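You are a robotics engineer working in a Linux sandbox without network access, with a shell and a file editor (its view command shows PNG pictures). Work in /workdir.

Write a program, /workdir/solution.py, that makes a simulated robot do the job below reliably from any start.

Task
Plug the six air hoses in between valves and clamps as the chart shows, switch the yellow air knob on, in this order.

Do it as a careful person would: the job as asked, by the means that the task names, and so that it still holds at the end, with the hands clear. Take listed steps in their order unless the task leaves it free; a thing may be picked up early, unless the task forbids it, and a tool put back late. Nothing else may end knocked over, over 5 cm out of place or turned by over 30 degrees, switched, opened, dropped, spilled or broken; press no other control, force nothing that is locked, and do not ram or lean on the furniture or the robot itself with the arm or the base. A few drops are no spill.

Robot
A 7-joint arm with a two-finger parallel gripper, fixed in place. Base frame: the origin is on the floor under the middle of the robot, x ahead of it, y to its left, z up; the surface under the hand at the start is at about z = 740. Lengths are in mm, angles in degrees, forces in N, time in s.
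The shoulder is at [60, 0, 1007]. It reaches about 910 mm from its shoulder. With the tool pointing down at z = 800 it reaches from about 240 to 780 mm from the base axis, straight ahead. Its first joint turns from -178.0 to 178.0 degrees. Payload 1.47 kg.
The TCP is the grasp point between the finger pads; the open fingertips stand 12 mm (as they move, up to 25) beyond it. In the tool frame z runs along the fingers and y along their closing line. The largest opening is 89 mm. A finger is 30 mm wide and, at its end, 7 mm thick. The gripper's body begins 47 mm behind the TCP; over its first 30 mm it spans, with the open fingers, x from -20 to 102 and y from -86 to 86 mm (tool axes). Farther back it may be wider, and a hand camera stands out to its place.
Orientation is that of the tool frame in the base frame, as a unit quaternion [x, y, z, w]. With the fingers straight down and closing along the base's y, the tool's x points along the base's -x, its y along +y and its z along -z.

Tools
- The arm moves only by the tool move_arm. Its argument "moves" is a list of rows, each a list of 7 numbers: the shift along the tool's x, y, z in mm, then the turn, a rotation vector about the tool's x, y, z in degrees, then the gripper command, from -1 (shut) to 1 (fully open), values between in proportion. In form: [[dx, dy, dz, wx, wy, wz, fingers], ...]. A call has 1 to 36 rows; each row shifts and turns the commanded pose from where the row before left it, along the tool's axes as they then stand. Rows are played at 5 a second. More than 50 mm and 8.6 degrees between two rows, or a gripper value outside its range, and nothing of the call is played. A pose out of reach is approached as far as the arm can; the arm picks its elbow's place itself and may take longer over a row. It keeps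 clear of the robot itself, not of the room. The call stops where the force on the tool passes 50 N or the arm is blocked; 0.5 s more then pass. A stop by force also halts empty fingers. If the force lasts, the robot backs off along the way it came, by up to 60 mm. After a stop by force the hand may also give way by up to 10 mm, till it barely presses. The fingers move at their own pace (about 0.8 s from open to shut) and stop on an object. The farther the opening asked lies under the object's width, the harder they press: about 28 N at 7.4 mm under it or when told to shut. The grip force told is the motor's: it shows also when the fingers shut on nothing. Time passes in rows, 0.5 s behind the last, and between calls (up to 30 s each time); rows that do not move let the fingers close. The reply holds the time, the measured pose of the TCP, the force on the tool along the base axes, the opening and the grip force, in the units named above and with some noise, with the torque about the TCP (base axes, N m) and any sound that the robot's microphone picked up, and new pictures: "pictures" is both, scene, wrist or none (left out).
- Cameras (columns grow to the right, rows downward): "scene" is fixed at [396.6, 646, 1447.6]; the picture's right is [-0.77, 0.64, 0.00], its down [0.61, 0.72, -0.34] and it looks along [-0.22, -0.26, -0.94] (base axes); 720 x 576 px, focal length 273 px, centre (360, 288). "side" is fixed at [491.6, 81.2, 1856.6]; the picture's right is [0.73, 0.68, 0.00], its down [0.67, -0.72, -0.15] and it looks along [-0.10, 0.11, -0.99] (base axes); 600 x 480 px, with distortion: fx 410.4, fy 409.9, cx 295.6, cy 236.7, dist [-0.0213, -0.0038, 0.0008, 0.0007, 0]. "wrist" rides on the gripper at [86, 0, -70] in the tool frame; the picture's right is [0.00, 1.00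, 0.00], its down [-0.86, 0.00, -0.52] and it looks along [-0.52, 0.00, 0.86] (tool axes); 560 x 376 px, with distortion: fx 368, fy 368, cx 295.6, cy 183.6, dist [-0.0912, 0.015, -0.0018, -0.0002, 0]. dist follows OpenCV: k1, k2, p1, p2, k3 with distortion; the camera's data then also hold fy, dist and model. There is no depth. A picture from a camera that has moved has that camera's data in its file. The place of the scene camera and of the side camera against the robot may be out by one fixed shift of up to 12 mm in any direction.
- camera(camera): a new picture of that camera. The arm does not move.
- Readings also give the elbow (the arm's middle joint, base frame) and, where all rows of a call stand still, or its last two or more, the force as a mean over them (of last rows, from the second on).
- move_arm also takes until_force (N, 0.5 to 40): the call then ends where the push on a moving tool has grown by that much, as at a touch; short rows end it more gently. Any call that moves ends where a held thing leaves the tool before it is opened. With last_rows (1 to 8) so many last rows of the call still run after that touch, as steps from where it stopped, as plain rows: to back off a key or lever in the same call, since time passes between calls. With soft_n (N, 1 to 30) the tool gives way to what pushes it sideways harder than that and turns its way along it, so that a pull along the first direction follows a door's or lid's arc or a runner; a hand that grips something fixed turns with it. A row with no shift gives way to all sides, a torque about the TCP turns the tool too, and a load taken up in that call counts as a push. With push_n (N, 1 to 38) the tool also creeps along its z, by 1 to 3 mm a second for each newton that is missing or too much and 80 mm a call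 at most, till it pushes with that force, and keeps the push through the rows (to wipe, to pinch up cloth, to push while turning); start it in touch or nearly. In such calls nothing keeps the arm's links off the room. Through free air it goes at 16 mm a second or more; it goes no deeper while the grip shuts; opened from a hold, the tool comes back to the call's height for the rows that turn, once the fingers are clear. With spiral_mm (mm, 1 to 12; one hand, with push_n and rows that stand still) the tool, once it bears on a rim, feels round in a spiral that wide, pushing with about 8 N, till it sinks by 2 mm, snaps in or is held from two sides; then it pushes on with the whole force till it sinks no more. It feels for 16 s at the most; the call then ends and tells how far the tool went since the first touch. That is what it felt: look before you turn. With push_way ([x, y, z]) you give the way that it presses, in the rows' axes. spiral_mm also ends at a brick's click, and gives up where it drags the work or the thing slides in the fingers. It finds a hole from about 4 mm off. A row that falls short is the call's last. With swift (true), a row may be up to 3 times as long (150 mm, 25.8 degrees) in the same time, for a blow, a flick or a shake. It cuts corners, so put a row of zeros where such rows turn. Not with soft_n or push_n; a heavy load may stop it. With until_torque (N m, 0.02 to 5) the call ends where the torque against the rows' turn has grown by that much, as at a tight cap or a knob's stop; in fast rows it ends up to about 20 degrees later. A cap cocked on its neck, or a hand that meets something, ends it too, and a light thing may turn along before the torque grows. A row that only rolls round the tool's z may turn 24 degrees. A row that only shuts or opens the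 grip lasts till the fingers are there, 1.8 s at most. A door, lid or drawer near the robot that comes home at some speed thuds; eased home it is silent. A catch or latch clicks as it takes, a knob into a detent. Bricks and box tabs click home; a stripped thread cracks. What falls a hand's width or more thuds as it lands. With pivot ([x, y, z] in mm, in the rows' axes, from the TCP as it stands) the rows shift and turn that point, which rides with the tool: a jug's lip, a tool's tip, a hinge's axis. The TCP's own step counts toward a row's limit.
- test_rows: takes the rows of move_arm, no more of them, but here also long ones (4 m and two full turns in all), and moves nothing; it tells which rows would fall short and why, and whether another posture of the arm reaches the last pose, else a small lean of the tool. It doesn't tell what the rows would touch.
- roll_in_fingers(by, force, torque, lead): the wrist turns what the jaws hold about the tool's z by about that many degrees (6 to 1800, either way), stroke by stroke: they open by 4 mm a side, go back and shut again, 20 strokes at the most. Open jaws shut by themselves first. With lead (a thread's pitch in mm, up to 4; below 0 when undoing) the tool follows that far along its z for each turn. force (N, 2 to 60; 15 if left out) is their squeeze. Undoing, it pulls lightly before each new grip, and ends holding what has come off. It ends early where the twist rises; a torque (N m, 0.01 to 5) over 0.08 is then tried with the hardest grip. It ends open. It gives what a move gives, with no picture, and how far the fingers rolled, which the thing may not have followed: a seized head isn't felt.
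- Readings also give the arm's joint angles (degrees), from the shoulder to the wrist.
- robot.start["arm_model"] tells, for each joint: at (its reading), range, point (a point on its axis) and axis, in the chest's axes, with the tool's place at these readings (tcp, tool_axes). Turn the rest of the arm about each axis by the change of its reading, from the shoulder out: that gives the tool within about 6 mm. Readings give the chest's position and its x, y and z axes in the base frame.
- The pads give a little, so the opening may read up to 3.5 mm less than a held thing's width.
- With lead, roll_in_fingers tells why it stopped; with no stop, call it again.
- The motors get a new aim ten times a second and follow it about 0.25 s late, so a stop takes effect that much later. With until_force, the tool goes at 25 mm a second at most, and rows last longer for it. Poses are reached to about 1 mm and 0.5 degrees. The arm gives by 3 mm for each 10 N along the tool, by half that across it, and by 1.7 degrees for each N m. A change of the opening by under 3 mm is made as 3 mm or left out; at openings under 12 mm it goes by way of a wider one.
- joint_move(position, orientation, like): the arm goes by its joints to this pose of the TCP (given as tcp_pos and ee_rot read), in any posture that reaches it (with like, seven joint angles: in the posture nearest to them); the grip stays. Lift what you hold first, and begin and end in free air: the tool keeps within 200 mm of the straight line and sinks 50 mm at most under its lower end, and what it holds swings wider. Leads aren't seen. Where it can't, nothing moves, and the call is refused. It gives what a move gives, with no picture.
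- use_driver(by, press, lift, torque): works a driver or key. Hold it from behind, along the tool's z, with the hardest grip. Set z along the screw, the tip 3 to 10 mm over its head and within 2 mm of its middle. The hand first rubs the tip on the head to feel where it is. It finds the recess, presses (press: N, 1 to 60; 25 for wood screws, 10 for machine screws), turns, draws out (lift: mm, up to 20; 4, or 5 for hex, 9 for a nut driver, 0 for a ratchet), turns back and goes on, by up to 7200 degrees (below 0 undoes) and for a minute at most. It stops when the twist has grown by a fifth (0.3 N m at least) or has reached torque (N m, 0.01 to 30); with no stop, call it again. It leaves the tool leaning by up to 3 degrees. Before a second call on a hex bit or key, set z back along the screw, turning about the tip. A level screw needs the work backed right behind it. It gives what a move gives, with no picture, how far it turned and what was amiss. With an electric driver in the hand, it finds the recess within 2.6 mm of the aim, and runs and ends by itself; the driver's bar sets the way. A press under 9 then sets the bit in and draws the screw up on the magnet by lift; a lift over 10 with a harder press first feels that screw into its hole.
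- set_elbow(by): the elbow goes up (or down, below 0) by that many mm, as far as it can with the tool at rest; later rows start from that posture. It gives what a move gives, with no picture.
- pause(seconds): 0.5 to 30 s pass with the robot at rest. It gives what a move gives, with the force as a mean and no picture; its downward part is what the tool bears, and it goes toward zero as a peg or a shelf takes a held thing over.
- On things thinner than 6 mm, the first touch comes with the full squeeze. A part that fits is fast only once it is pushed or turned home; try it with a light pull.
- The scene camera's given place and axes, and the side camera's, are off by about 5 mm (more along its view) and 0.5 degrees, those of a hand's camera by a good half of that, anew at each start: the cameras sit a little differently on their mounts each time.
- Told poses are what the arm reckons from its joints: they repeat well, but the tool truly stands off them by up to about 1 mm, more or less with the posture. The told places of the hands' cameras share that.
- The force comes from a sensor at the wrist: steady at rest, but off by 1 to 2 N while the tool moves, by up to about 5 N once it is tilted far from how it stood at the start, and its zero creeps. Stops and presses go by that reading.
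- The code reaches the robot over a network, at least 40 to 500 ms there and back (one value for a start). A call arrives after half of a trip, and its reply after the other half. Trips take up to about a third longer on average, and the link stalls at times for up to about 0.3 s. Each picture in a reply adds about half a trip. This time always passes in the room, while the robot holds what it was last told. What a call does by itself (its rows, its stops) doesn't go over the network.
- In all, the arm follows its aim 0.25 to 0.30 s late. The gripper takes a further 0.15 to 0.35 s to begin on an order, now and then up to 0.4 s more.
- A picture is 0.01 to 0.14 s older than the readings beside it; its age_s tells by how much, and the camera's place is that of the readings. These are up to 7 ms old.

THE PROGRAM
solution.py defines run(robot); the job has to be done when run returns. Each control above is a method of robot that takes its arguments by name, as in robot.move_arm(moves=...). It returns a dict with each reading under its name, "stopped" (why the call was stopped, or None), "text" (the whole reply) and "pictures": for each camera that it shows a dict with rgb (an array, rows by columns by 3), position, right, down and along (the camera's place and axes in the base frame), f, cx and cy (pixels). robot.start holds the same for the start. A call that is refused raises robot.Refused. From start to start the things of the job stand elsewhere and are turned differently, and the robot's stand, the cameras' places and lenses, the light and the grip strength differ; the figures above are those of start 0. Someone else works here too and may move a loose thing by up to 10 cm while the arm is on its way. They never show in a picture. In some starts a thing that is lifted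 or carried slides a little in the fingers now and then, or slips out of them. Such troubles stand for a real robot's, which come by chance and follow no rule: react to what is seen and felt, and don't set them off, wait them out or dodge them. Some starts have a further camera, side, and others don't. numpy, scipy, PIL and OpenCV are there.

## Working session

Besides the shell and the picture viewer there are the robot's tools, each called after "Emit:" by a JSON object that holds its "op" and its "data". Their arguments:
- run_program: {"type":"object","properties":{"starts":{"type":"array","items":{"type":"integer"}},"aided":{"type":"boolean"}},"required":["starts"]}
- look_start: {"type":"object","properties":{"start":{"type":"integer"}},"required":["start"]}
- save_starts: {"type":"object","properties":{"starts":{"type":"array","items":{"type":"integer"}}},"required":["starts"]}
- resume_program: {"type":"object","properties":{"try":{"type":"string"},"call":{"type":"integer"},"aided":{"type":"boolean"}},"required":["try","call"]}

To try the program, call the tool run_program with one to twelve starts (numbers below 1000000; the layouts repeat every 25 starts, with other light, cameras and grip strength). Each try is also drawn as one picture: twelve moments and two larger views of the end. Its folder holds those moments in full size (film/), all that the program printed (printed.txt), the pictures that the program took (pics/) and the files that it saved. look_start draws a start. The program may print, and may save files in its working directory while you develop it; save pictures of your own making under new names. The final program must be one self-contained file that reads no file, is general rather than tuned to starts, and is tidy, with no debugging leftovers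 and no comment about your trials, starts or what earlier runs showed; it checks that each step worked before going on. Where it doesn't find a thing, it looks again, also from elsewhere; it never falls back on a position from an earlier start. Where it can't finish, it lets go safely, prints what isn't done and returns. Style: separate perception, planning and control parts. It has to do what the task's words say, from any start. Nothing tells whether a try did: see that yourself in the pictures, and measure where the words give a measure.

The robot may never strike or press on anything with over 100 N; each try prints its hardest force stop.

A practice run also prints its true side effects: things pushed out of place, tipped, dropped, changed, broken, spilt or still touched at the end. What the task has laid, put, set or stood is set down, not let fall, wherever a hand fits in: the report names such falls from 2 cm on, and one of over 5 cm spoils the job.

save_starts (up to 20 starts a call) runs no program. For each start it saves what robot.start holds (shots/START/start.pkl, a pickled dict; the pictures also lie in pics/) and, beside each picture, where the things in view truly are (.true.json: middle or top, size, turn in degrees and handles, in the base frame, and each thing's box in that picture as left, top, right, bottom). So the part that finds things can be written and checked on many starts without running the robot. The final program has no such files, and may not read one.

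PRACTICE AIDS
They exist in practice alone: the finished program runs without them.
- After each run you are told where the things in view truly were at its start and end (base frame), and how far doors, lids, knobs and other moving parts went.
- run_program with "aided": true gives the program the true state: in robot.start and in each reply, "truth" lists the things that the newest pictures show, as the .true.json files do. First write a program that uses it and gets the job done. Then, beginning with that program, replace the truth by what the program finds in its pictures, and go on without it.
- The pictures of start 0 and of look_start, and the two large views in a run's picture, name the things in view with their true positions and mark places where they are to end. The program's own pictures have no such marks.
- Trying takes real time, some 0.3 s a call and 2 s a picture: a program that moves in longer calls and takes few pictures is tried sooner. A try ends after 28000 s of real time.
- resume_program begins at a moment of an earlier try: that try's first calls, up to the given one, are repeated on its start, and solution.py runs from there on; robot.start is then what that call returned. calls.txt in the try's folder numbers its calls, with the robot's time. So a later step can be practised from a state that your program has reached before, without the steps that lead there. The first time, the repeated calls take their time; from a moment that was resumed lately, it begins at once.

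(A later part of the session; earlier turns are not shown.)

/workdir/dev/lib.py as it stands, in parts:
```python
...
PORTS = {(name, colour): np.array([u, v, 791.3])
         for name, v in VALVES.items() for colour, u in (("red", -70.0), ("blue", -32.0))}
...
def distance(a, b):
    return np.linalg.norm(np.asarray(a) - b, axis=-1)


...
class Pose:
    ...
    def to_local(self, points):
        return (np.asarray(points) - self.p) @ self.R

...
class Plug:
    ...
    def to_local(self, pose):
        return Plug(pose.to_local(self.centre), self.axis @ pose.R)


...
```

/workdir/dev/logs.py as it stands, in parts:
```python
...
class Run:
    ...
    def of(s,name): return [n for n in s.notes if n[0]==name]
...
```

Emit:
{"op": "run_program", "data": {"starts": [120,100,102,116,113,119,115,117,106,111,122,123], "aided": true}}

```text
start 120: the program ran to its end; ended at 1690 s after 671 calls; force stops 0; side effects: none; picture: runs/044_start120/film.png
truly, at the start (base frame, mm): blue air hose middle [349.0, 126.0, 744.0]; blue hose plug middle [318.0, 15.0, 748.0], turned -127.0 degrees; blue hose plug middle [370.0, 12.0, 748.0], turned -48.0 degrees; blue air hose middle [493.0, 163.0, 744.0]; blue hose plug middle [428.0, 62.0, 748.0], turned -157.0 degrees; blue hose plug middle [477.0, 52.0, 748.0], turned -150.0 degrees; blue air hose middle [617.0, 199.0, 746.0]; blue hose plug middle [559.0, 103.0, 748.0], turned 58.0 degrees; blue hose plug middle [595.0, 94.0, 750.0], turned 100.0 degrees; red air hose middle [317.0, -566.0, 744.0]; red hose plug middle [335.0, -451.0, 748.0], turned -66.0 degrees; red hose plug middle [383.0, -471.0, 748.0], turned -152.0 degrees; red air hose middle [463.0, -590.0, 744.0]; red hose plug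 middle [453.0, -473.0, 748.0], turned -78.0 degrees; red hose plug middle [484.0, -482.0, 748.0], turned -44.0 degrees; red air hose middle [583.0, -608.0, 746.0]
truly, at the end (base frame, mm): blue air hose middle [492.0, -162.0, 899.0]; blue hose plug middle [500.0, -88.0, 797.0], turned -131.0 degrees; blue hose plug middle [435.0, -200.0, 799.0], turned -93.0 degrees; blue air hose middle [474.0, -141.0, 896.0]; blue hose plug middle [435.0, -152.0, 799.0], turned 166.0 degrees; blue hose plug middle [500.0, -200.0, 797.0], turned 50.0 degrees; blue air hose middle [481.0, -274.0, 902.0]; blue hose plug middle [435.0, -248.0, 799.0], turned 162.0 degrees; blue hose plug middle [500.0, -312.0, 797.0], turned 168.0 degrees; red air hose middle [487.0, -199.0, 894.0]; red hose plug middle [397.0, -152.0, 800.0], turned -137.0 degrees; red hose plug middle [570.0, -200.0, 797.0], turned 77.0 degrees; red air hose middle [484.0, -279.0, 892.0]; red hose plug middle [398.0, -248.0, 799.0], turned -106.0 degrees; red hose plug middle [570.0, -312.0, 797.0], turned -71.0 degrees; red air hose middle [484.0, -128.0, 888.0]
Setback at the red hose 1-B: the fingers came down on something
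REFUSED joint_move it found no way there; nothing moved
REFUSED joint_move it found no way there; nothing moved
REFUSED joint_move it found no way there; nothing moved
Done: six hoses are plugged in and the air is on.
real 2720 cpu 155 robot 1689 calls 672

start 100: the program ran to its end; ended at 1476 s after 649 calls; force stops 0; side effects: none; picture: runs/044_start100/film.png
truly, at the start (base frame, mm): blue air hose middle [123.0, 468.0, 744.0]; blue hose plug middle [221.0, 406.0, 748.0], turned -54.0 degrees; blue hose plug middle [238.0, 455.0, 748.0], turned 25.0 degrees; blue air hose middle [276.0, 537.0, 746.0]; blue hose plug middle [333.0, 434.0, 748.0], turned -115.0 degrees; blue hose plug middle [369.0, 471.0, 748.0], turned -138.0 degrees; blue air hose middle [303.0, 601.0, 746.0]; blue hose plug middle [402.0, 543.0, 749.0], turned -145.0 degrees; blue hose plug middle [413.0, 572.0, 748.0], turned -88.0 degrees; red air hose middle [672.0, -39.0, 744.0]; red hose plug middle [573.0, 20.0, 748.0], turned 2.0 degrees; red hose plug middle [609.0, 58.0, 748.0], turned -84.0 degrees; red air hose middle [767.0, 29.0, 744.0]; red hose plug middle [662.0, 74.0, 748.0], turned 17.0 degrees; red hose plug middle [690.0, 117.0, 748.0], turned -65.0 degrees; red air hose middle [851.0, 70.0, 744.0]
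truly, at the end (base frame, mm): blue air hose middle [505.0, 322.0, 904.0]; blue hose plug middle [530.0, 318.0, 797.0], turned -39.0 degrees; blue hose plug middle [451.0, 306.0, 799.0], turned 71.0 degrees; blue air hose middle [490.0, 345.0, 896.0]; blue hose plug middle [484.0, 272.0, 799.0], turned 105.0 degrees; blue hose plug middle [452.0, 397.0, 797.0], turned 53.0 degrees; blue air hose middle [571.0, 255.0, 902.0]; blue hose plug middle [518.0, 238.0, 799.0], turned 173.0 degrees; blue hose plug middle [609.0, 239.0, 797.0], turned -151.0 degrees; red air hose middle [480.0, 348.0, 895.0]; red hose plug middle [458.0, 246.0, 799.0], turned -49.0 degrees; red hose plug middle [501.0, 446.0, 797.0], turned -66.0 degrees; red air hose middle [502.0, 317.0, 889.0]; red hose plug middle [424.0, 279.0, 799.0], turned -83.0 degrees; red hose plug middle [580.0, 367.0, 797.0], turned -73.0 degrees; red air hose middle [574.0, 251.0, 890.0]
REFUSED joint_move it found no way there; nothing moved
REFUSED joint_move it found no way there; nothing moved
REFUSED joint_move it found no way there; nothing moved
Done: six hoses are plugged in and the air is on.
real 2600 cpu 150 robot 1476 calls 650

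start 102: the program ran to its end; ended at 1495 s after 652 calls; force stops 0; side effects: none; picture: runs/044_start102/film.png
truly, at the start (base frame, mm): blue air hose middle [101.0, 511.0, 744.0]; blue hose plug middle [149.0, 405.0, 748.0], turned -88.0 degrees; blue hose plug middle [190.0, 436.0, 748.0], turned -8.0 degrees; blue air hose middle [269.0, 595.0, 744.0]; blue hose plug middle [296.0, 482.0, 748.0], turned -83.0 degrees; blue hose plug middle [343.0, 505.0, 748.0], turned -34.0 degrees; blue air hose middle [280.0, 640.0, 749.0]; blue hose plug middle [371.0, 576.0, 749.0], turned 8.0 degrees; blue hose plug middle [385.0, 621.0, 748.0], turned 146.0 degrees; red air hose middle [656.0, 11.0, 744.0]; red hose plug middle [548.0, 52.0, 748.0], turned 12.0 degrees; red hose plug middle [577.0, 95.0, 748.0], turned -74.0 degrees; red air hose middle [726.0, 83.0, 744.0]; red hose plug middle [623.0, 136.0, 748.0], turned 6.0 degrees; red hose plug middle [657.0, 175.0, 748.0], turned -81.0 degrees; red air hose middle [834.0, 175.0, 744.0]
truly, at the end (base frame, mm): blue air hose middle [476.0, 342.0, 904.0]; blue hose plug middle [495.0, 354.0, 797.0], turned -51.0 degrees; blue hose plug middle [415.0, 341.0, 799.0], turned 73.0 degrees; blue air hose middle [541.0, 291.0, 902.0]; blue hose plug middle [574.0, 274.0, 797.0], turned 28.0 degrees; blue hose plug middle [483.0, 273.0, 799.0], turned -13.0 degrees; blue air hose middle [453.0, 371.0, 896.0]; blue hose plug middle [416.0, 433.0, 797.0], turned -134.0 degrees; blue hose plug middle [449.0, 308.0, 799.0], turned -108.0 degrees; red air hose middle [478.0, 357.0, 899.0]; red hose plug middle [388.0, 315.0, 799.0], turned -78.0 degrees; red hose plug middle [544.0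, 403.0, 797.0], turned 158.0 degrees; red air hose middle [438.0, 383.0, 895.0]; red hose plug middle [422.0, 281.0, 799.0], turned -49.0 degrees; red hose plug middle [465.0, 482.0, 797.0], turned -65.0 degrees; red air hose middle [539.0, 287.0, 893.0]
Setback at the blue hose 2-A: the fingers shut to 5 mm instead of 14 mm
Setback at the red hose 2-A: the arm was stopped: stopped in row 6: the held thing left the tool; the commanded pose is now the measured one
Done: six hoses are plugged in and the air is on.
real 2587 cpu 148 robot 1494 calls 653

start 116: the program ran to its end; ended at 1507 s after 591 calls; force stops 0; side effects: none; picture: runs/044_start116/film.png
truly, at the start (base frame, mm): blue air hose middle [63.0, 528.0, 744.0]; blue hose plug middle [135.0, 438.0, 748.0], turned -73.0 degrees; blue hose plug middle [167.0, 478.0, 748.0], turned 6.0 degrees; blue air hose middle [173.0, 669.0, 744.0]; blue hose plug middle [223.0, 565.0, 748.0], turned -86.0 degrees; blue hose plug middle [263.0, 597.0, 748.0], turned 6.0 degrees; blue air hose middle [256.0, 654.0, 744.0]; blue hose plug middle [324.0, 556.0, 748.0], turned 33.0 degrees; blue hose plug middle [335.0, 607.0, 748.0], turned 46.0 degrees; red air hose middle [646.0, 28.0, 744.0]; red hose plug middle [545.0, 86.0, 748.0], turned 3.0 degrees; red hose plug middle [581.0, 124.0, 748.0], turned -84.0 degrees; red air hose middle [740.0, 119.0, 744.0]; red hose plug middle [627.0, 144.0, 748.0], turned 21.0 degrees; red hose plug middle [649.0, 191.0, 748.0], turned -66.0 degrees; red air hose middle [822.0, 213.0, 744.0]
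truly, at the end (base frame, mm): blue air hose middle [433.0, 384.0, 906.0]; blue hose plug middle [460.0, 389.0, 797.0], turned -36.0 degrees; blue hose plug middle [380.0, 377.0, 799.0], turned 72.0 degrees; blue air hose middle [417.0, 410.0, 897.0]; blue hose plug middle [413.0, 343.0, 799.0], turned 103.0 degrees; blue hose plug middle [381.0, 468.0, 797.0], turned 45.0 degrees; blue air hose middle [489.0, 255.0, 875.0]; blue hose plug middle [539.0, 310.0, 797.0], turned 31.0 degrees; blue hose plug middle [447.0, 309.0, 799.0], turned 30.0 degrees; red air hose middle [433.0, 413.0, 897.0]; red hose plug middle [353.0, 350.0, 800.0], turned -78.0 degrees; red hose plug middle [509.0, 438.0, 797.0], turned 146.0 degrees; red air hose middle [407.0, 417.0, 896.0]; red hose plug middle [387.0, 316.0, 799.0], turned -49.0 degrees; red hose plug middle [430.0, 517.0, 797.0], turned -64.0 degrees; red air hose middle [496.0, 338.0, 893.0]
Done: six hoses are plugged in and the air is on.
real 2442 cpu 137 robot 1506 calls 592

start 113: the program ran to its end; ended at 1667 s after 687 calls; force stops 0; side effects: none; picture: runs/044_start113/film.png
truly, at the start (base frame, mm): blue air hose middle [210.0, 432.0, 745.0]; blue hose plug middle [242.0, 320.0, 748.0], turned -30.0 degrees; blue hose plug middle [289.0, 347.0, 749.0], turned 131.0 degrees; blue air hose middle [256.0, 446.0, 746.0]; blue hose plug middle [366.0, 398.0, 748.0], turned 76.0 degrees; blue hose plug middle [370.0, 474.0, 748.0], turned 90.0 degrees; blue air hose middle [315.0, 597.0, 744.0]; blue hose plug middle [391.0, 510.0, 748.0], turned -71.0 degrees; blue hose plug middle [421.0, 552.0, 748.0], turned 8.0 degrees; red air hose middle [647.0, -128.0, 744.0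]; red hose plug middle [589.0, -28.0, 748.0], turned -163.0 degrees; red hose plug middle [638.0, -13.0, 748.0], turned -153.0 degrees; red air hose middle [812.0, -26.0, 744.0]; red hose plug middle [702.0, 11.0, 748.0], turned 15.0 degrees; red hose plug middle [729.0, 55.0, 748.0], turned -72.0 degrees; red air hose middle [831.0, 66.0, 744.0]
truly, at the end (base frame, mm): blue air hose middle [522.0, 300.0, 905.0]; blue hose plug middle [487.0, 362.0, 797.0], turned -74.0 degrees; blue hose plug middle [520.0, 237.0, 799.0], turned -30.0 degrees; blue air hose middle [607.0, 215.0, 902.0]; blue hose plug middle [645.0, 204.0, 797.0], turned 30.0 degrees; blue hose plug middle [554.0, 203.0, 799.0], turned 3.0 degrees; blue air hose middle [536.0, 290.0, 898.0]; blue hose plug middle [566.0, 283.0, 797.0], turned 144.0 degrees; blue hose plug middle [486.0, 271.0, 800.0], turned 75.0 degrees; red air hose middle [539.0, 303.0, 901.0]; red hose plug middle [459.0, 244.0, 799.0], turned -74.0 degrees; red hose plug middle [615.0, 332.0, 797.0], turned 147.0 degrees; red air hose middle [512.0, 310.0, 897.0]; red hose plug middle [493.0, 210.0, 799.0], turned -49.0 degrees; red hose plug middle [536.0, 411.0, 797.0], turned -78.0 degrees; red air hose middle [611.0, 213.0, 887.0]
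Setback at the blue hose 2-A: the hose is not where it was seen
Done: six hoses are plugged in and the air is on.
real 2793 cpu 152 robot 1666 calls 688

start 119: the program ran to its end; ended at 1507 s after 689 calls; force stops 0; side effects: none; picture: runs/044_start119/film.png
truly, at the start (base frame, mm): blue air hose middle [43.0, 491.0, 744.0]; blue hose plug middle [114.0, 399.0, 748.0], turned -74.0 degrees; blue hose plug middle [147.0, 439.0, 748.0], turned 5.0 degrees; blue air hose middle [142.0, 623.0, 744.0]; blue hose plug middle [198.0, 522.0, 748.0], turned -83.0 degrees; blue hose plug middle [236.0, 556.0, 748.0], turned -4.0 degrees; blue air hose middle [222.0, 665.0, 744.0]; blue hose plug middle [286.0, 568.0, 748.0], turned -78.0 degrees; blue hose plug middle [321.0, 605.0, 748.0], turned 1.0 degrees; red air hose middle [621.0, -11.0, 744.0]; red hose plug middle [514.0, 34.0, 748.0], turned -6.0 degrees; red hose plug middle [544.0, 76.0, 748.0], turned -59.0 degrees; red air hose middle [724.0, 46.0, 744.0]; red hose plug middle [609.0, 56.0, 748.0], turned 21.0 degrees; red hose plug middle [621.0, 91.0, 748.0], turned -19.0 degrees; red air hose middle [710.0, 86.0, 750.0]
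truly, at the end (base frame, mm): blue air hose middle [384.0, 375.0, 906.0]; blue hose plug middle [345.0, 342.0, 800.0], turned -148.0 degrees; blue hose plug middle [424.0, 354.0, 797.0], turned 69.0 degrees; blue air hose middle [393.0, 375.0, 898.0]; blue hose plug middle [345.0, 433.0, 797.0], turned -88.0 degrees; blue hose plug middle [378.0, 308.0, 800.0], turned -52.0 degrees; blue air hose middle [472.0, 288.0, 902.0]; blue hose plug middle [503.0, 274.0, 797.0], turned 35.0 degrees; blue hose plug middle [412.0, 274.0, 799.0], turned -21.0 degrees; red air hose middle [410.0, 348.0, 899.0]; red hose plug middle [318.0, 315.0, 799.0], turned -107.0 degrees; red hose plug middle [473.0, 403.0, 798.0], turned 116.0 degrees; red air hose middle [361.0, 384.0, 895.0]; red hose plug middle [351.0, 281.0, 800.0], turned -47.0 degrees; red hose plug middle [394.0, 482.0, 797.0], turned -67.0 degrees; red air hose middle [473.0, 282.0, 892.0]
REFUSED joint_move it found no way there; nothing moved
REFUSED joint_move it found no way there; nothing moved
REFUSED joint_move it found no way there; nothing moved
REFUSED joint_move it found no way there; nothing moved
REFUSED joint_move it found no way there; nothing moved
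REFUSED joint_move it found no way there; nothing moved
Done: six hoses are plugged in and the air is on.
real 2556 cpu 146 robot 1506 calls 690

start 115: the program ran to its end; ended at 1489 s after 637 calls; force stops 0; side effects: none; picture: runs/044_start115/film.png
truly, at the start (base frame, mm): blue air hose middle [105.0, 502.0, 746.0]; blue hose plug middle [187.0, 419.0, 748.0], turned 16.0 degrees; blue hose plug middle [199.0, 447.0, 749.0], turned 94.0 degrees; blue air hose middle [131.0, 552.0, 746.0]; blue hose plug middle [241.0, 516.0, 748.0], turned 76.0 degrees; blue hose plug middle [244.0, 552.0, 748.0], turned 31.0 degrees; blue air hose middle [274.0, 683.0, 744.0]; blue hose plug middle [339.0, 588.0, 748.0], turned -78.0 degrees; blue hose plug middle [374.0, 626.0, 748.0], turned 2.0 degrees; red air hose middle [609.0, 44.0, 746.0]; red hose plug middle [502.0, 81.0, 748.0], turned 49.0 degrees; red hose plug middle [517.0, 114.0, 748.0], turned 62.0 degrees; red air hose middle [657.0, 65.0, 746.0]; red hose plug middle [609.0, 166.0, 749.0], turned 72.0 degrees; red hose plug middle [639.0, 180.0, 748.0], turned -11.0 degrees; red air hose middle [776.0, 137.0, 744.0]
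truly, at the end (base frame, mm): blue air hose middle [503.0, 325.0, 903.0]; blue hose plug middle [539.0, 310.0, 797.0], turned 45.0 degrees; blue hose plug middle [448.0, 309.0, 800.0], turned -6.0 degrees; blue air hose middle [407.0, 413.0, 895.0]; blue hose plug middle [414.0, 343.0, 799.0], turned 64.0 degrees; blue hose plug middle [381.0, 468.0, 797.0], turned 23.0 degrees; blue air hose middle [422.0, 402.0, 899.0]; blue hose plug middle [460.0, 389.0, 797.0], turned 123.0 degrees; blue hose plug middle [380.0, 377.0, 799.0], turned 60.0 degrees; red air hose middle [449.0, 384.0, 896.0]; red hose plug middle [353.0, 350.0, 799.0], turned -84.0 degrees; red hose plug middle [509.0, 438.0, 797.0], turned 138.0 degrees; red air hose middle [403.0, 419.0, 895.0]; red hose plug middle [387.0, 317.0, 799.0], turned -47.0 degrees; red hose plug middle [430.0, 517.0, 797.0], turned -61.0 degrees; red air hose middle [503.0, 322.0, 889.0]
Done: six hoses are plugged in and the air is on.
real 2467 cpu 128 robot 1489 calls 638

start 117: the program ran to its end; ended at 1342 s after 602 calls; force stops 0; side effects: none; picture: runs/044_start117/film.png
truly, at the start (base frame, mm): blue air hose middle [335.0, 182.0, 744.0]; blue hose plug middle [296.0, 73.0, 748.0], turned -131.0 degrees; blue hose plug middle [348.0, 67.0, 748.0], turned -52.0 degrees; blue air hose middle [510.0, 203.0, 746.0]; blue hose plug middle [418.0, 133.0, 748.0], turned 141.0 degrees; blue hose plug middle [470.0, 90.0, 748.0], turned 149.0 degrees; blue air hose middle [551.0, 212.0, 746.0]; blue hose plug middle [557.0, 99.0, 749.0], turned 95.0 degrees; blue hose plug middle [595.0, 105.0, 748.0], turned -117.0 degrees; red air hose middle [389.0, -496.0, 744.0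]; red hose plug middle [312.0, -408.0, 748.0], turned -29.0 degrees; red hose plug middle [352.0, -389.0, 748.0], turned -68.0 degrees; red air hose middle [472.0, -485.0, 745.0]; red hose plug middle [429.0, -382.0, 748.0], turned 93.0 degrees; red hose plug middle [470.0, -379.0, 749.0], turned 67.0 degrees; red air hose middle [565.0, -526.0, 744.0]
truly, at the end (base frame, mm): blue air hose middle [460.0, -140.0, 856.0]; blue hose plug middle [435.0, -102.0, 799.0], turned -179.0 degrees; blue hose plug middle [500.0, -150.0, 797.0], turned 78.0 degrees; blue air hose middle [481.0, -228.0, 903.0]; blue hose plug middle [500.0, -261.0, 797.0], turned 0.0 degrees; blue hose plug middle [435.0, -198.0, 799.0], turned -12.0 degrees; blue air hose middle [496.0, -99.0, 896.0]; blue hose plug middle [500.0, -38.0, 797.0], turned -134.0 degrees; blue hose plug middle [435.0, -150.0, 800.0], turned -10.0 degrees; red air hose middle [494.0, -100.0, 898.0]; red hose plug middle [397.0, -150.0, 799.0], turned -96.0 degrees; red hose plug middle [570.0, -38.0, 797.0], turned 156.0 degrees; red air hose middle [484.0, -233.0, 888.0]; red hose plug middle [570.0, -262.0, 797.0], turned 82.0 degrees; red hose plug middle [398.0, -198.0, 800.0], turned 77.0 degrees; red air hose middle [480.0, -132.0, 888.0]
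Done: six hoses are plugged in and the air is on.
real 2446 cpu 148 robot 1342 calls 603

start 106: the program ran to its end; ended at 1546 s after 612 calls; force stops 0; side effects: none; picture: runs/044_start106/film.png
truly, at the start (base frame, mm): blue air hose middle [118.0, 480.0, 746.0]; blue hose plug middle [155.0, 370.0, 748.0], turned 23.0 degrees; blue hose plug middle [195.0, 396.0, 749.0], turned 46.0 degrees; blue air hose middle [154.0, 540.0, 746.0]; blue hose plug middle [241.0, 467.0, 748.0], turned -103.0 degrees; blue hose plug middle [264.0, 503.0, 748.0], turned -116.0 degrees; blue air hose middle [344.0, 668.0, 744.0]; blue hose plug middle [345.0, 553.0, 748.0], turned -112.0 degrees; blue hose plug middle [395.0, 564.0, 748.0], turned -32.0 degrees; red air hose middle [524.0, -87.0, 742.0]; red hose plug middle [465.0, 13.0, 748.0], turned -163.0 degrees; red hose plug middle [514.0, 28.0, 748.0], turned -156.0 degrees; red air hose middle [731.0, 33.0, 746.0]; red hose plug middle [620.0, 64.0, 748.0], turned -100.0 degrees; red hose plug middle [633.0, 77.0, 749.0], turned -128.0 degrees; red air hose middle [794.0, 72.0, 746.0]
truly, at the end (base frame, mm): blue air hose middle [499.0, 260.0, 900.0]; blue hose plug middle [539.0, 239.0, 797.0], turned 57.0 degrees; blue hose plug middle [448.0, 238.0, 799.0], turned 31.0 degrees; blue air hose middle [417.0, 335.0, 903.0]; blue hose plug middle [381.0, 397.0, 797.0], turned -79.0 degrees; blue hose plug middle [414.0, 272.0, 799.0], turned -61.0 degrees; blue air hose middle [424.0, 316.0, 909.0]; blue hose plug middle [380.0, 306.0, 800.0], turned -150.0 degrees; blue hose plug middle [460.0, 318.0, 798.0], turned 153.0 degrees; red air hose middle [450.0, 305.0, 894.0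]; red hose plug middle [353.0, 279.0, 800.0], turned -83.0 degrees; red hose plug middle [509.0, 367.0, 797.0], turned 138.0 degrees; red air hose middle [507.0, 253.0, 894.0]; red hose plug middle [588.0, 288.0, 797.0], turned 160.0 degrees; red hose plug middle [421.0, 212.0, 800.0], turned 134.0 degrees; red air hose middle [404.0, 351.0, 900.0]
REFUSED joint_move it found no way there; nothing moved
REFUSED joint_move it found no way there; nothing moved
REFUSED joint_move it found no way there; nothing moved
Done: six hoses are plugged in and the air is on.
real 2518 cpu 140 robot 1545 calls 613

start 111: the program ran to its end; ended at 1301 s after 550 calls; force stops 0; side effects: none; picture: runs/044_start111/film.png
truly, at the start (base frame, mm): blue air hose middle [124.0, 431.0, 744.0]; blue hose plug middle [200.0, 344.0, 748.0], turned -71.0 degrees; blue hose plug middle [231.0, 386.0, 748.0], turned 8.0 degrees; blue air hose middle [184.0, 615.0, 744.0]; blue hose plug middle [258.0, 526.0, 748.0], turned -79.0 degrees; blue hose plug middle [289.0, 567.0, 748.0], turned 11.0 degrees; blue air hose middle [252.0, 580.0, 745.0]; blue hose plug middle [323.0, 485.0, 748.0], turned -10.0 degrees; blue hose plug middle [352.0, 528.0, 748.0], turned 9.0 degrees; red air hose middle [631.0, -63.0, 744.0]; red hose plug middle [545.0, 14.0, 748.0], turned -9.0 degrees; red hose plug middle [587.0, 44.0, 748.0], turned -95.0 degrees; red air hose middle [655.0, 46.0, 744.0]; red hose plug middle [564.0, 119.0, 748.0], turned -6.0 degrees; red hose plug middle [605.0, 151.0, 748.0], turned -92.0 degrees; red air hose middle [827.0, 129.0, 744.0]
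truly, at the end (base frame, mm): blue air hose middle [465.0, 347.0, 906.0]; blue hose plug middle [495.0, 354.0, 797.0], turned -13.0 degrees; blue hose plug middle [415.0, 342.0, 799.0], turned 73.0 degrees; blue air hose middle [544.0, 286.0, 899.0]; blue hose plug middle [574.0, 274.0, 797.0], turned 29.0 degrees; blue hose plug middle [483.0, 274.0, 799.0], turned -14.0 degrees; blue air hose middle [441.0, 367.0, 908.0]; blue hose plug middle [416.0, 433.0, 798.0], turned -59.0 degrees; blue hose plug middle [449.0, 307.0, 799.0], turned 51.0 degrees; red air hose middle [433.0, 382.0, 895.0]; red hose plug middle [422.0, 281.0, 799.0], turned -46.0 degrees; red hose plug middle [465.0, 482.0, 798.0], turned -64.0 degrees; red air hose middle [482.0, 346.0, 899.0]; red hose plug middle [388.0, 315.0, 800.0], turned -88.0 degrees; red hose plug middle [544.0, 403.0, 797.0], turned 133.0 degrees; red air hose middle [540.0, 283.0, 889.0]
REFUSED joint_move it found no way there; nothing moved
Setback at the red hose 1-B: the arm was stopped: stopped in row 4: the held thing left the tool; the commanded pose is now the measured one
Done: six hoses are plugged in and the air is on.
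real 2147 cpu 121 robot 1300 calls 551

start 122: the program ran to its end; ended at 1431 s after 636 calls; force stops 0; side effects: none; picture: runs/044_start122/film.png
truly, at the start (base frame, mm): blue air hose middle [50.0, 475.0, 744.0]; blue hose plug middle [154.0, 424.0, 748.0], turned 72.0 degrees; blue hose plug middle [166.0, 474.0, 748.0], turned 64.0 degrees; blue air hose middle [115.0, 655.0, 744.0]; blue hose plug middle [202.0, 579.0, 748.0], turned -63.0 degrees; blue hose plug middle [227.0, 624.0, 748.0], turned 16.0 degrees; blue air hose middle [192.0, 737.0, 744.0]; blue hose plug middle [261.0, 644.0, 748.0], turned -75.0 degrees; blue hose plug middle [294.0, 683.0, 748.0], turned 4.0 degrees; red air hose middle [498.0, 50.0, 744.0]; red hose plug middle [431.0, 145.0, 748.0], turned -29.0 degrees; red hose plug middle [479.0, 164.0, 748.0], turned -109.0 degrees; red air hose middle [679.0, 121.0, 744.0]; red hose plug middle [589.0, 195.0, 748.0], turned -6.0 degrees; red hose plug middle [630.0, 226.0, 748.0], turned -93.0 degrees; red air hose middle [724.0, 203.0, 744.0]
truly, at the end (base frame, mm): blue air hose middle [395.0, 420.0, 907.0]; blue hose plug middle [424.0, 425.0, 797.0], turned -38.0 degrees; blue hose plug middle [345.0, 412.0, 799.0], turned 55.0 degrees; blue air hose middle [411.0, 443.0, 875.0]; blue hose plug middle [378.0, 379.0, 799.0], turned 72.0 degrees; blue hose plug middle [346.0, 503.0, 797.0], turned 40.0 degrees; blue air hose middle [470.0, 361.0, 902.0]; blue hose plug middle [503.0, 345.0, 797.0], turned 33.0 degrees; blue hose plug middle [412.0, 344.0, 799.0], turned -20.0 degrees; red air hose middle [409.0, 426.0, 896.0]; red hose plug middle [318.0, 385.0, 799.0], turned -64.0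 degrees; red hose plug middle [473.0, 474.0, 797.0], turned 165.0 degrees; red air hose middle [364.0, 454.0, 892.0]; red hose plug middle [352.0, 352.0, 799.0], turned -48.0 degrees; red hose plug middle [394.0, 553.0, 797.0], turned -46.0 degrees; red air hose middle [469.0, 355.0, 895.0]
Setback at the red hose 1-B: the loose plug stands where it cannot be taken
REFUSED joint_move it found no way there; nothing moved
Done: six hoses are plugged in and the air is on.
real 2498 cpu 205 robot 1430 calls 637

start 123: the program ran to its end; ended at 1264 s after 574 calls; force stops 0; side effects: none; picture: runs/044_start123/film.png
truly, at the start (base frame, mm): blue air hose middle [128.0, 463.0, 746.0]; blue hose plug middle [154.0, 352.0, 748.0], turned 23.0 degrees; blue hose plug middle [191.0, 366.0, 749.0], turned 28.0 degrees; blue air hose middle [133.0, 513.0, 745.0]; blue hose plug middle [244.0, 486.0, 748.0], turned -81.0 degrees; blue hose plug middle [246.0, 523.0, 748.0], turned -97.0 degrees; blue air hose middle [259.0, 662.0, 744.0]; blue hose plug middle [292.0, 551.0, 748.0], turned -95.0 degrees; blue hose plug middle [337.0, 576.0, 748.0], turned -16.0 degrees; red air hose middle [546.0, -67.0, 744.0]; red hose plug middle [505.0, 42.0, 748.0], turned -57.0 degrees; red hose plug middle [556.0, 49.0, 748.0], turned -132.0 degrees; red air hose middle [653.0, -7.0, 744.0]; red hose plug middle [600.0, 96.0, 748.0], turned -30.0 degrees; red hose plug middle [651.0, 108.0, 748.0], turned -116.0 degrees; red air hose middle [772.0, 104.0, 744.0]
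truly, at the end (base frame, mm): blue air hose middle [504.0, 252.0, 904.0]; blue hose plug middle [539.0, 239.0, 798.0], turned 24.0 degrees; blue hose plug middle [448.0, 238.0, 800.0], turned 6.0 degrees; blue air hose middle [425.0, 333.0, 900.0]; blue hose plug middle [381.0, 397.0, 797.0], turned -78.0 degrees; blue hose plug middle [414.0, 272.0, 799.0], turned -52.0 degrees; blue air hose middle [427.0, 311.0, 909.0]; blue hose plug middle [380.0, 306.0, 799.0], turned -151.0 degrees; blue hose plug middle [459.0, 318.0, 797.0], turned 110.0 degrees; red air hose middle [395.0, 348.0, 895.0]; red hose plug middle [387.0, 246.0, 799.0], turned -47.0 degrees; red hose plug middle [430.0, 447.0, 797.0], turned -66.0 degrees; red air hose middle [438.0, 329.0, 903.0]; red hose plug middle [353.0, 280.0, 800.0], turned -91.0 degrees; red hose plug middle [509.0, 368.0, 797.0], turned 127.0 degrees; red air hose middle [503.0, 249.0, 889.0]
Setback at the blue hose 2-A: the arm was stopped: stopped in row 5: the held thing left the tool; the commanded pose is now the measured one
Done: six hoses are plugged in and the air is on.
real 2211 cpu 139 robot 1264 calls 575
```

```bash
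cd /workdir/dev; cat > t58.py <<'E'
import sys
from logs import *
for d in sorted(glob.glob('/workdir/runs/%s_*'%sys.argv[1])):
    r=Run(d.split('/')[-1])
    last=[x['truth'] for n,kw,x in r.log if n=='camera' and x.get('truth')][-3:]
    pl={}
    for tr in last:
        for t in tr:
            if 'plug' in t['name']:
                c=r.P.to_local(np.array(t['centre'])); k=min(PORTS,key=lambda k:distance(PORTS[k][:2],c[:2]))
                pl[k]=(t['name'][0]==k[1][0],round(t['centre'][2]),t['tilt'])
    other=[t for t in last[-1] if 'plug' not in t['name'] and 'hose' not in t['name']]
    F=max(np.linalg.norm(x['contact_force']) for n,kw,x in r.log if 'contact_force' in x)
    print(r.name,len(pl),all(v[0] for v in pl.values()),[v[1] for k,v in sorted(pl.items())],'maxF %.0f'%F,'knob',[n[3] for n in r.of('knob_angle')],'fetches',len(r.of('set_down')),'heard',Counter(str(x.get('heard')) for n,kw,x in r.log if x.get('heard')))
print(other)
E
python3 t58.py 044; ls ../runs/044_start120
```

```text
044_start100 10 True [799, 799, 799, 799, 799, 797, 797, 797, 797, 797] maxF 19 knob [0.0, 90.0] fetches 6 heard Counter({'snap': 12, 'click': 1})
044_start102 10 True [799, 799, 799, 799, 799, 797, 797, 797, 797, 797] maxF 21 knob [0.0, 90.0] fetches 5 heard Counter({'snap': 12, 'click': 1})
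044_start106 10 True [800, 800, 799, 799, 800, 797, 798, 797, 797, 797] maxF 20 knob [0.0, 90.0] fetches 4 heard Counter({'snap': 12, 'click': 1})
044_start111 10 True [799, 800, 799, 799, 799, 798, 798, 797, 797, 797] maxF 20 knob [0.0, 90.0] fetches 1 heard Counter({'snap': 12, 'click': 1})
044_start113 10 True [800, 799, 799, 799, 799, 797, 797, 797, 797, 797] maxF 19 knob [0.0, 90.0] fetches 8 heard Counter({'snap': 12, 'click': 1})
044_start115 10 True [799, 799, 799, 799, 800, 797, 797, 797, 797, 797] maxF 24 knob [0.0, 90.0] fetches 5 heard Counter({'snap': 12, 'click': 1})
044_start116 10 True [799, 800, 799, 799, 799, 797, 797, 797, 797, 797] maxF 18 knob [0.0, 90.0] fetches 4 heard Counter({'snap': 12, 'click': 1})
044_start117 10 True [799, 800, 799, 799, 800, 797, 797, 797, 797, 797] maxF 24 knob [0.0, 90.0] fetches 4 heard Counter({'snap': 12, 'click': 1})
044_start119 10 True [800, 799, 800, 800, 799, 797, 797, 797, 798, 797] maxF 23 knob [0.0, 90.0] fetches 8 heard Counter({'snap': 12, 'click': 1})
044_start120 10 True [799, 800, 799, 799, 799, 797, 797, 797, 797, 797] maxF 21 knob [0.0, 90.0] fetches 7 heard Counter({'snap': 12, 'click': 1})
044_start122 10 True [799, 799, 799, 799, 799, 797, 797, 797, 797, 797] maxF 22 knob [0.0, 90.0] fetches 2 heard Counter({'snap': 13, 'pop': 1, 'click': 1})
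044_start123 10 True [799, 800, 799, 799, 800, 797, 797, 797, 797, 798] maxF 17 knob [0.0, 90.0] fetches 3 heard Counter({'snap': 12, 'click': 1})
[]
calls.txt
film
film.png
log.pkl
pics
printed.txt
solution.py
```

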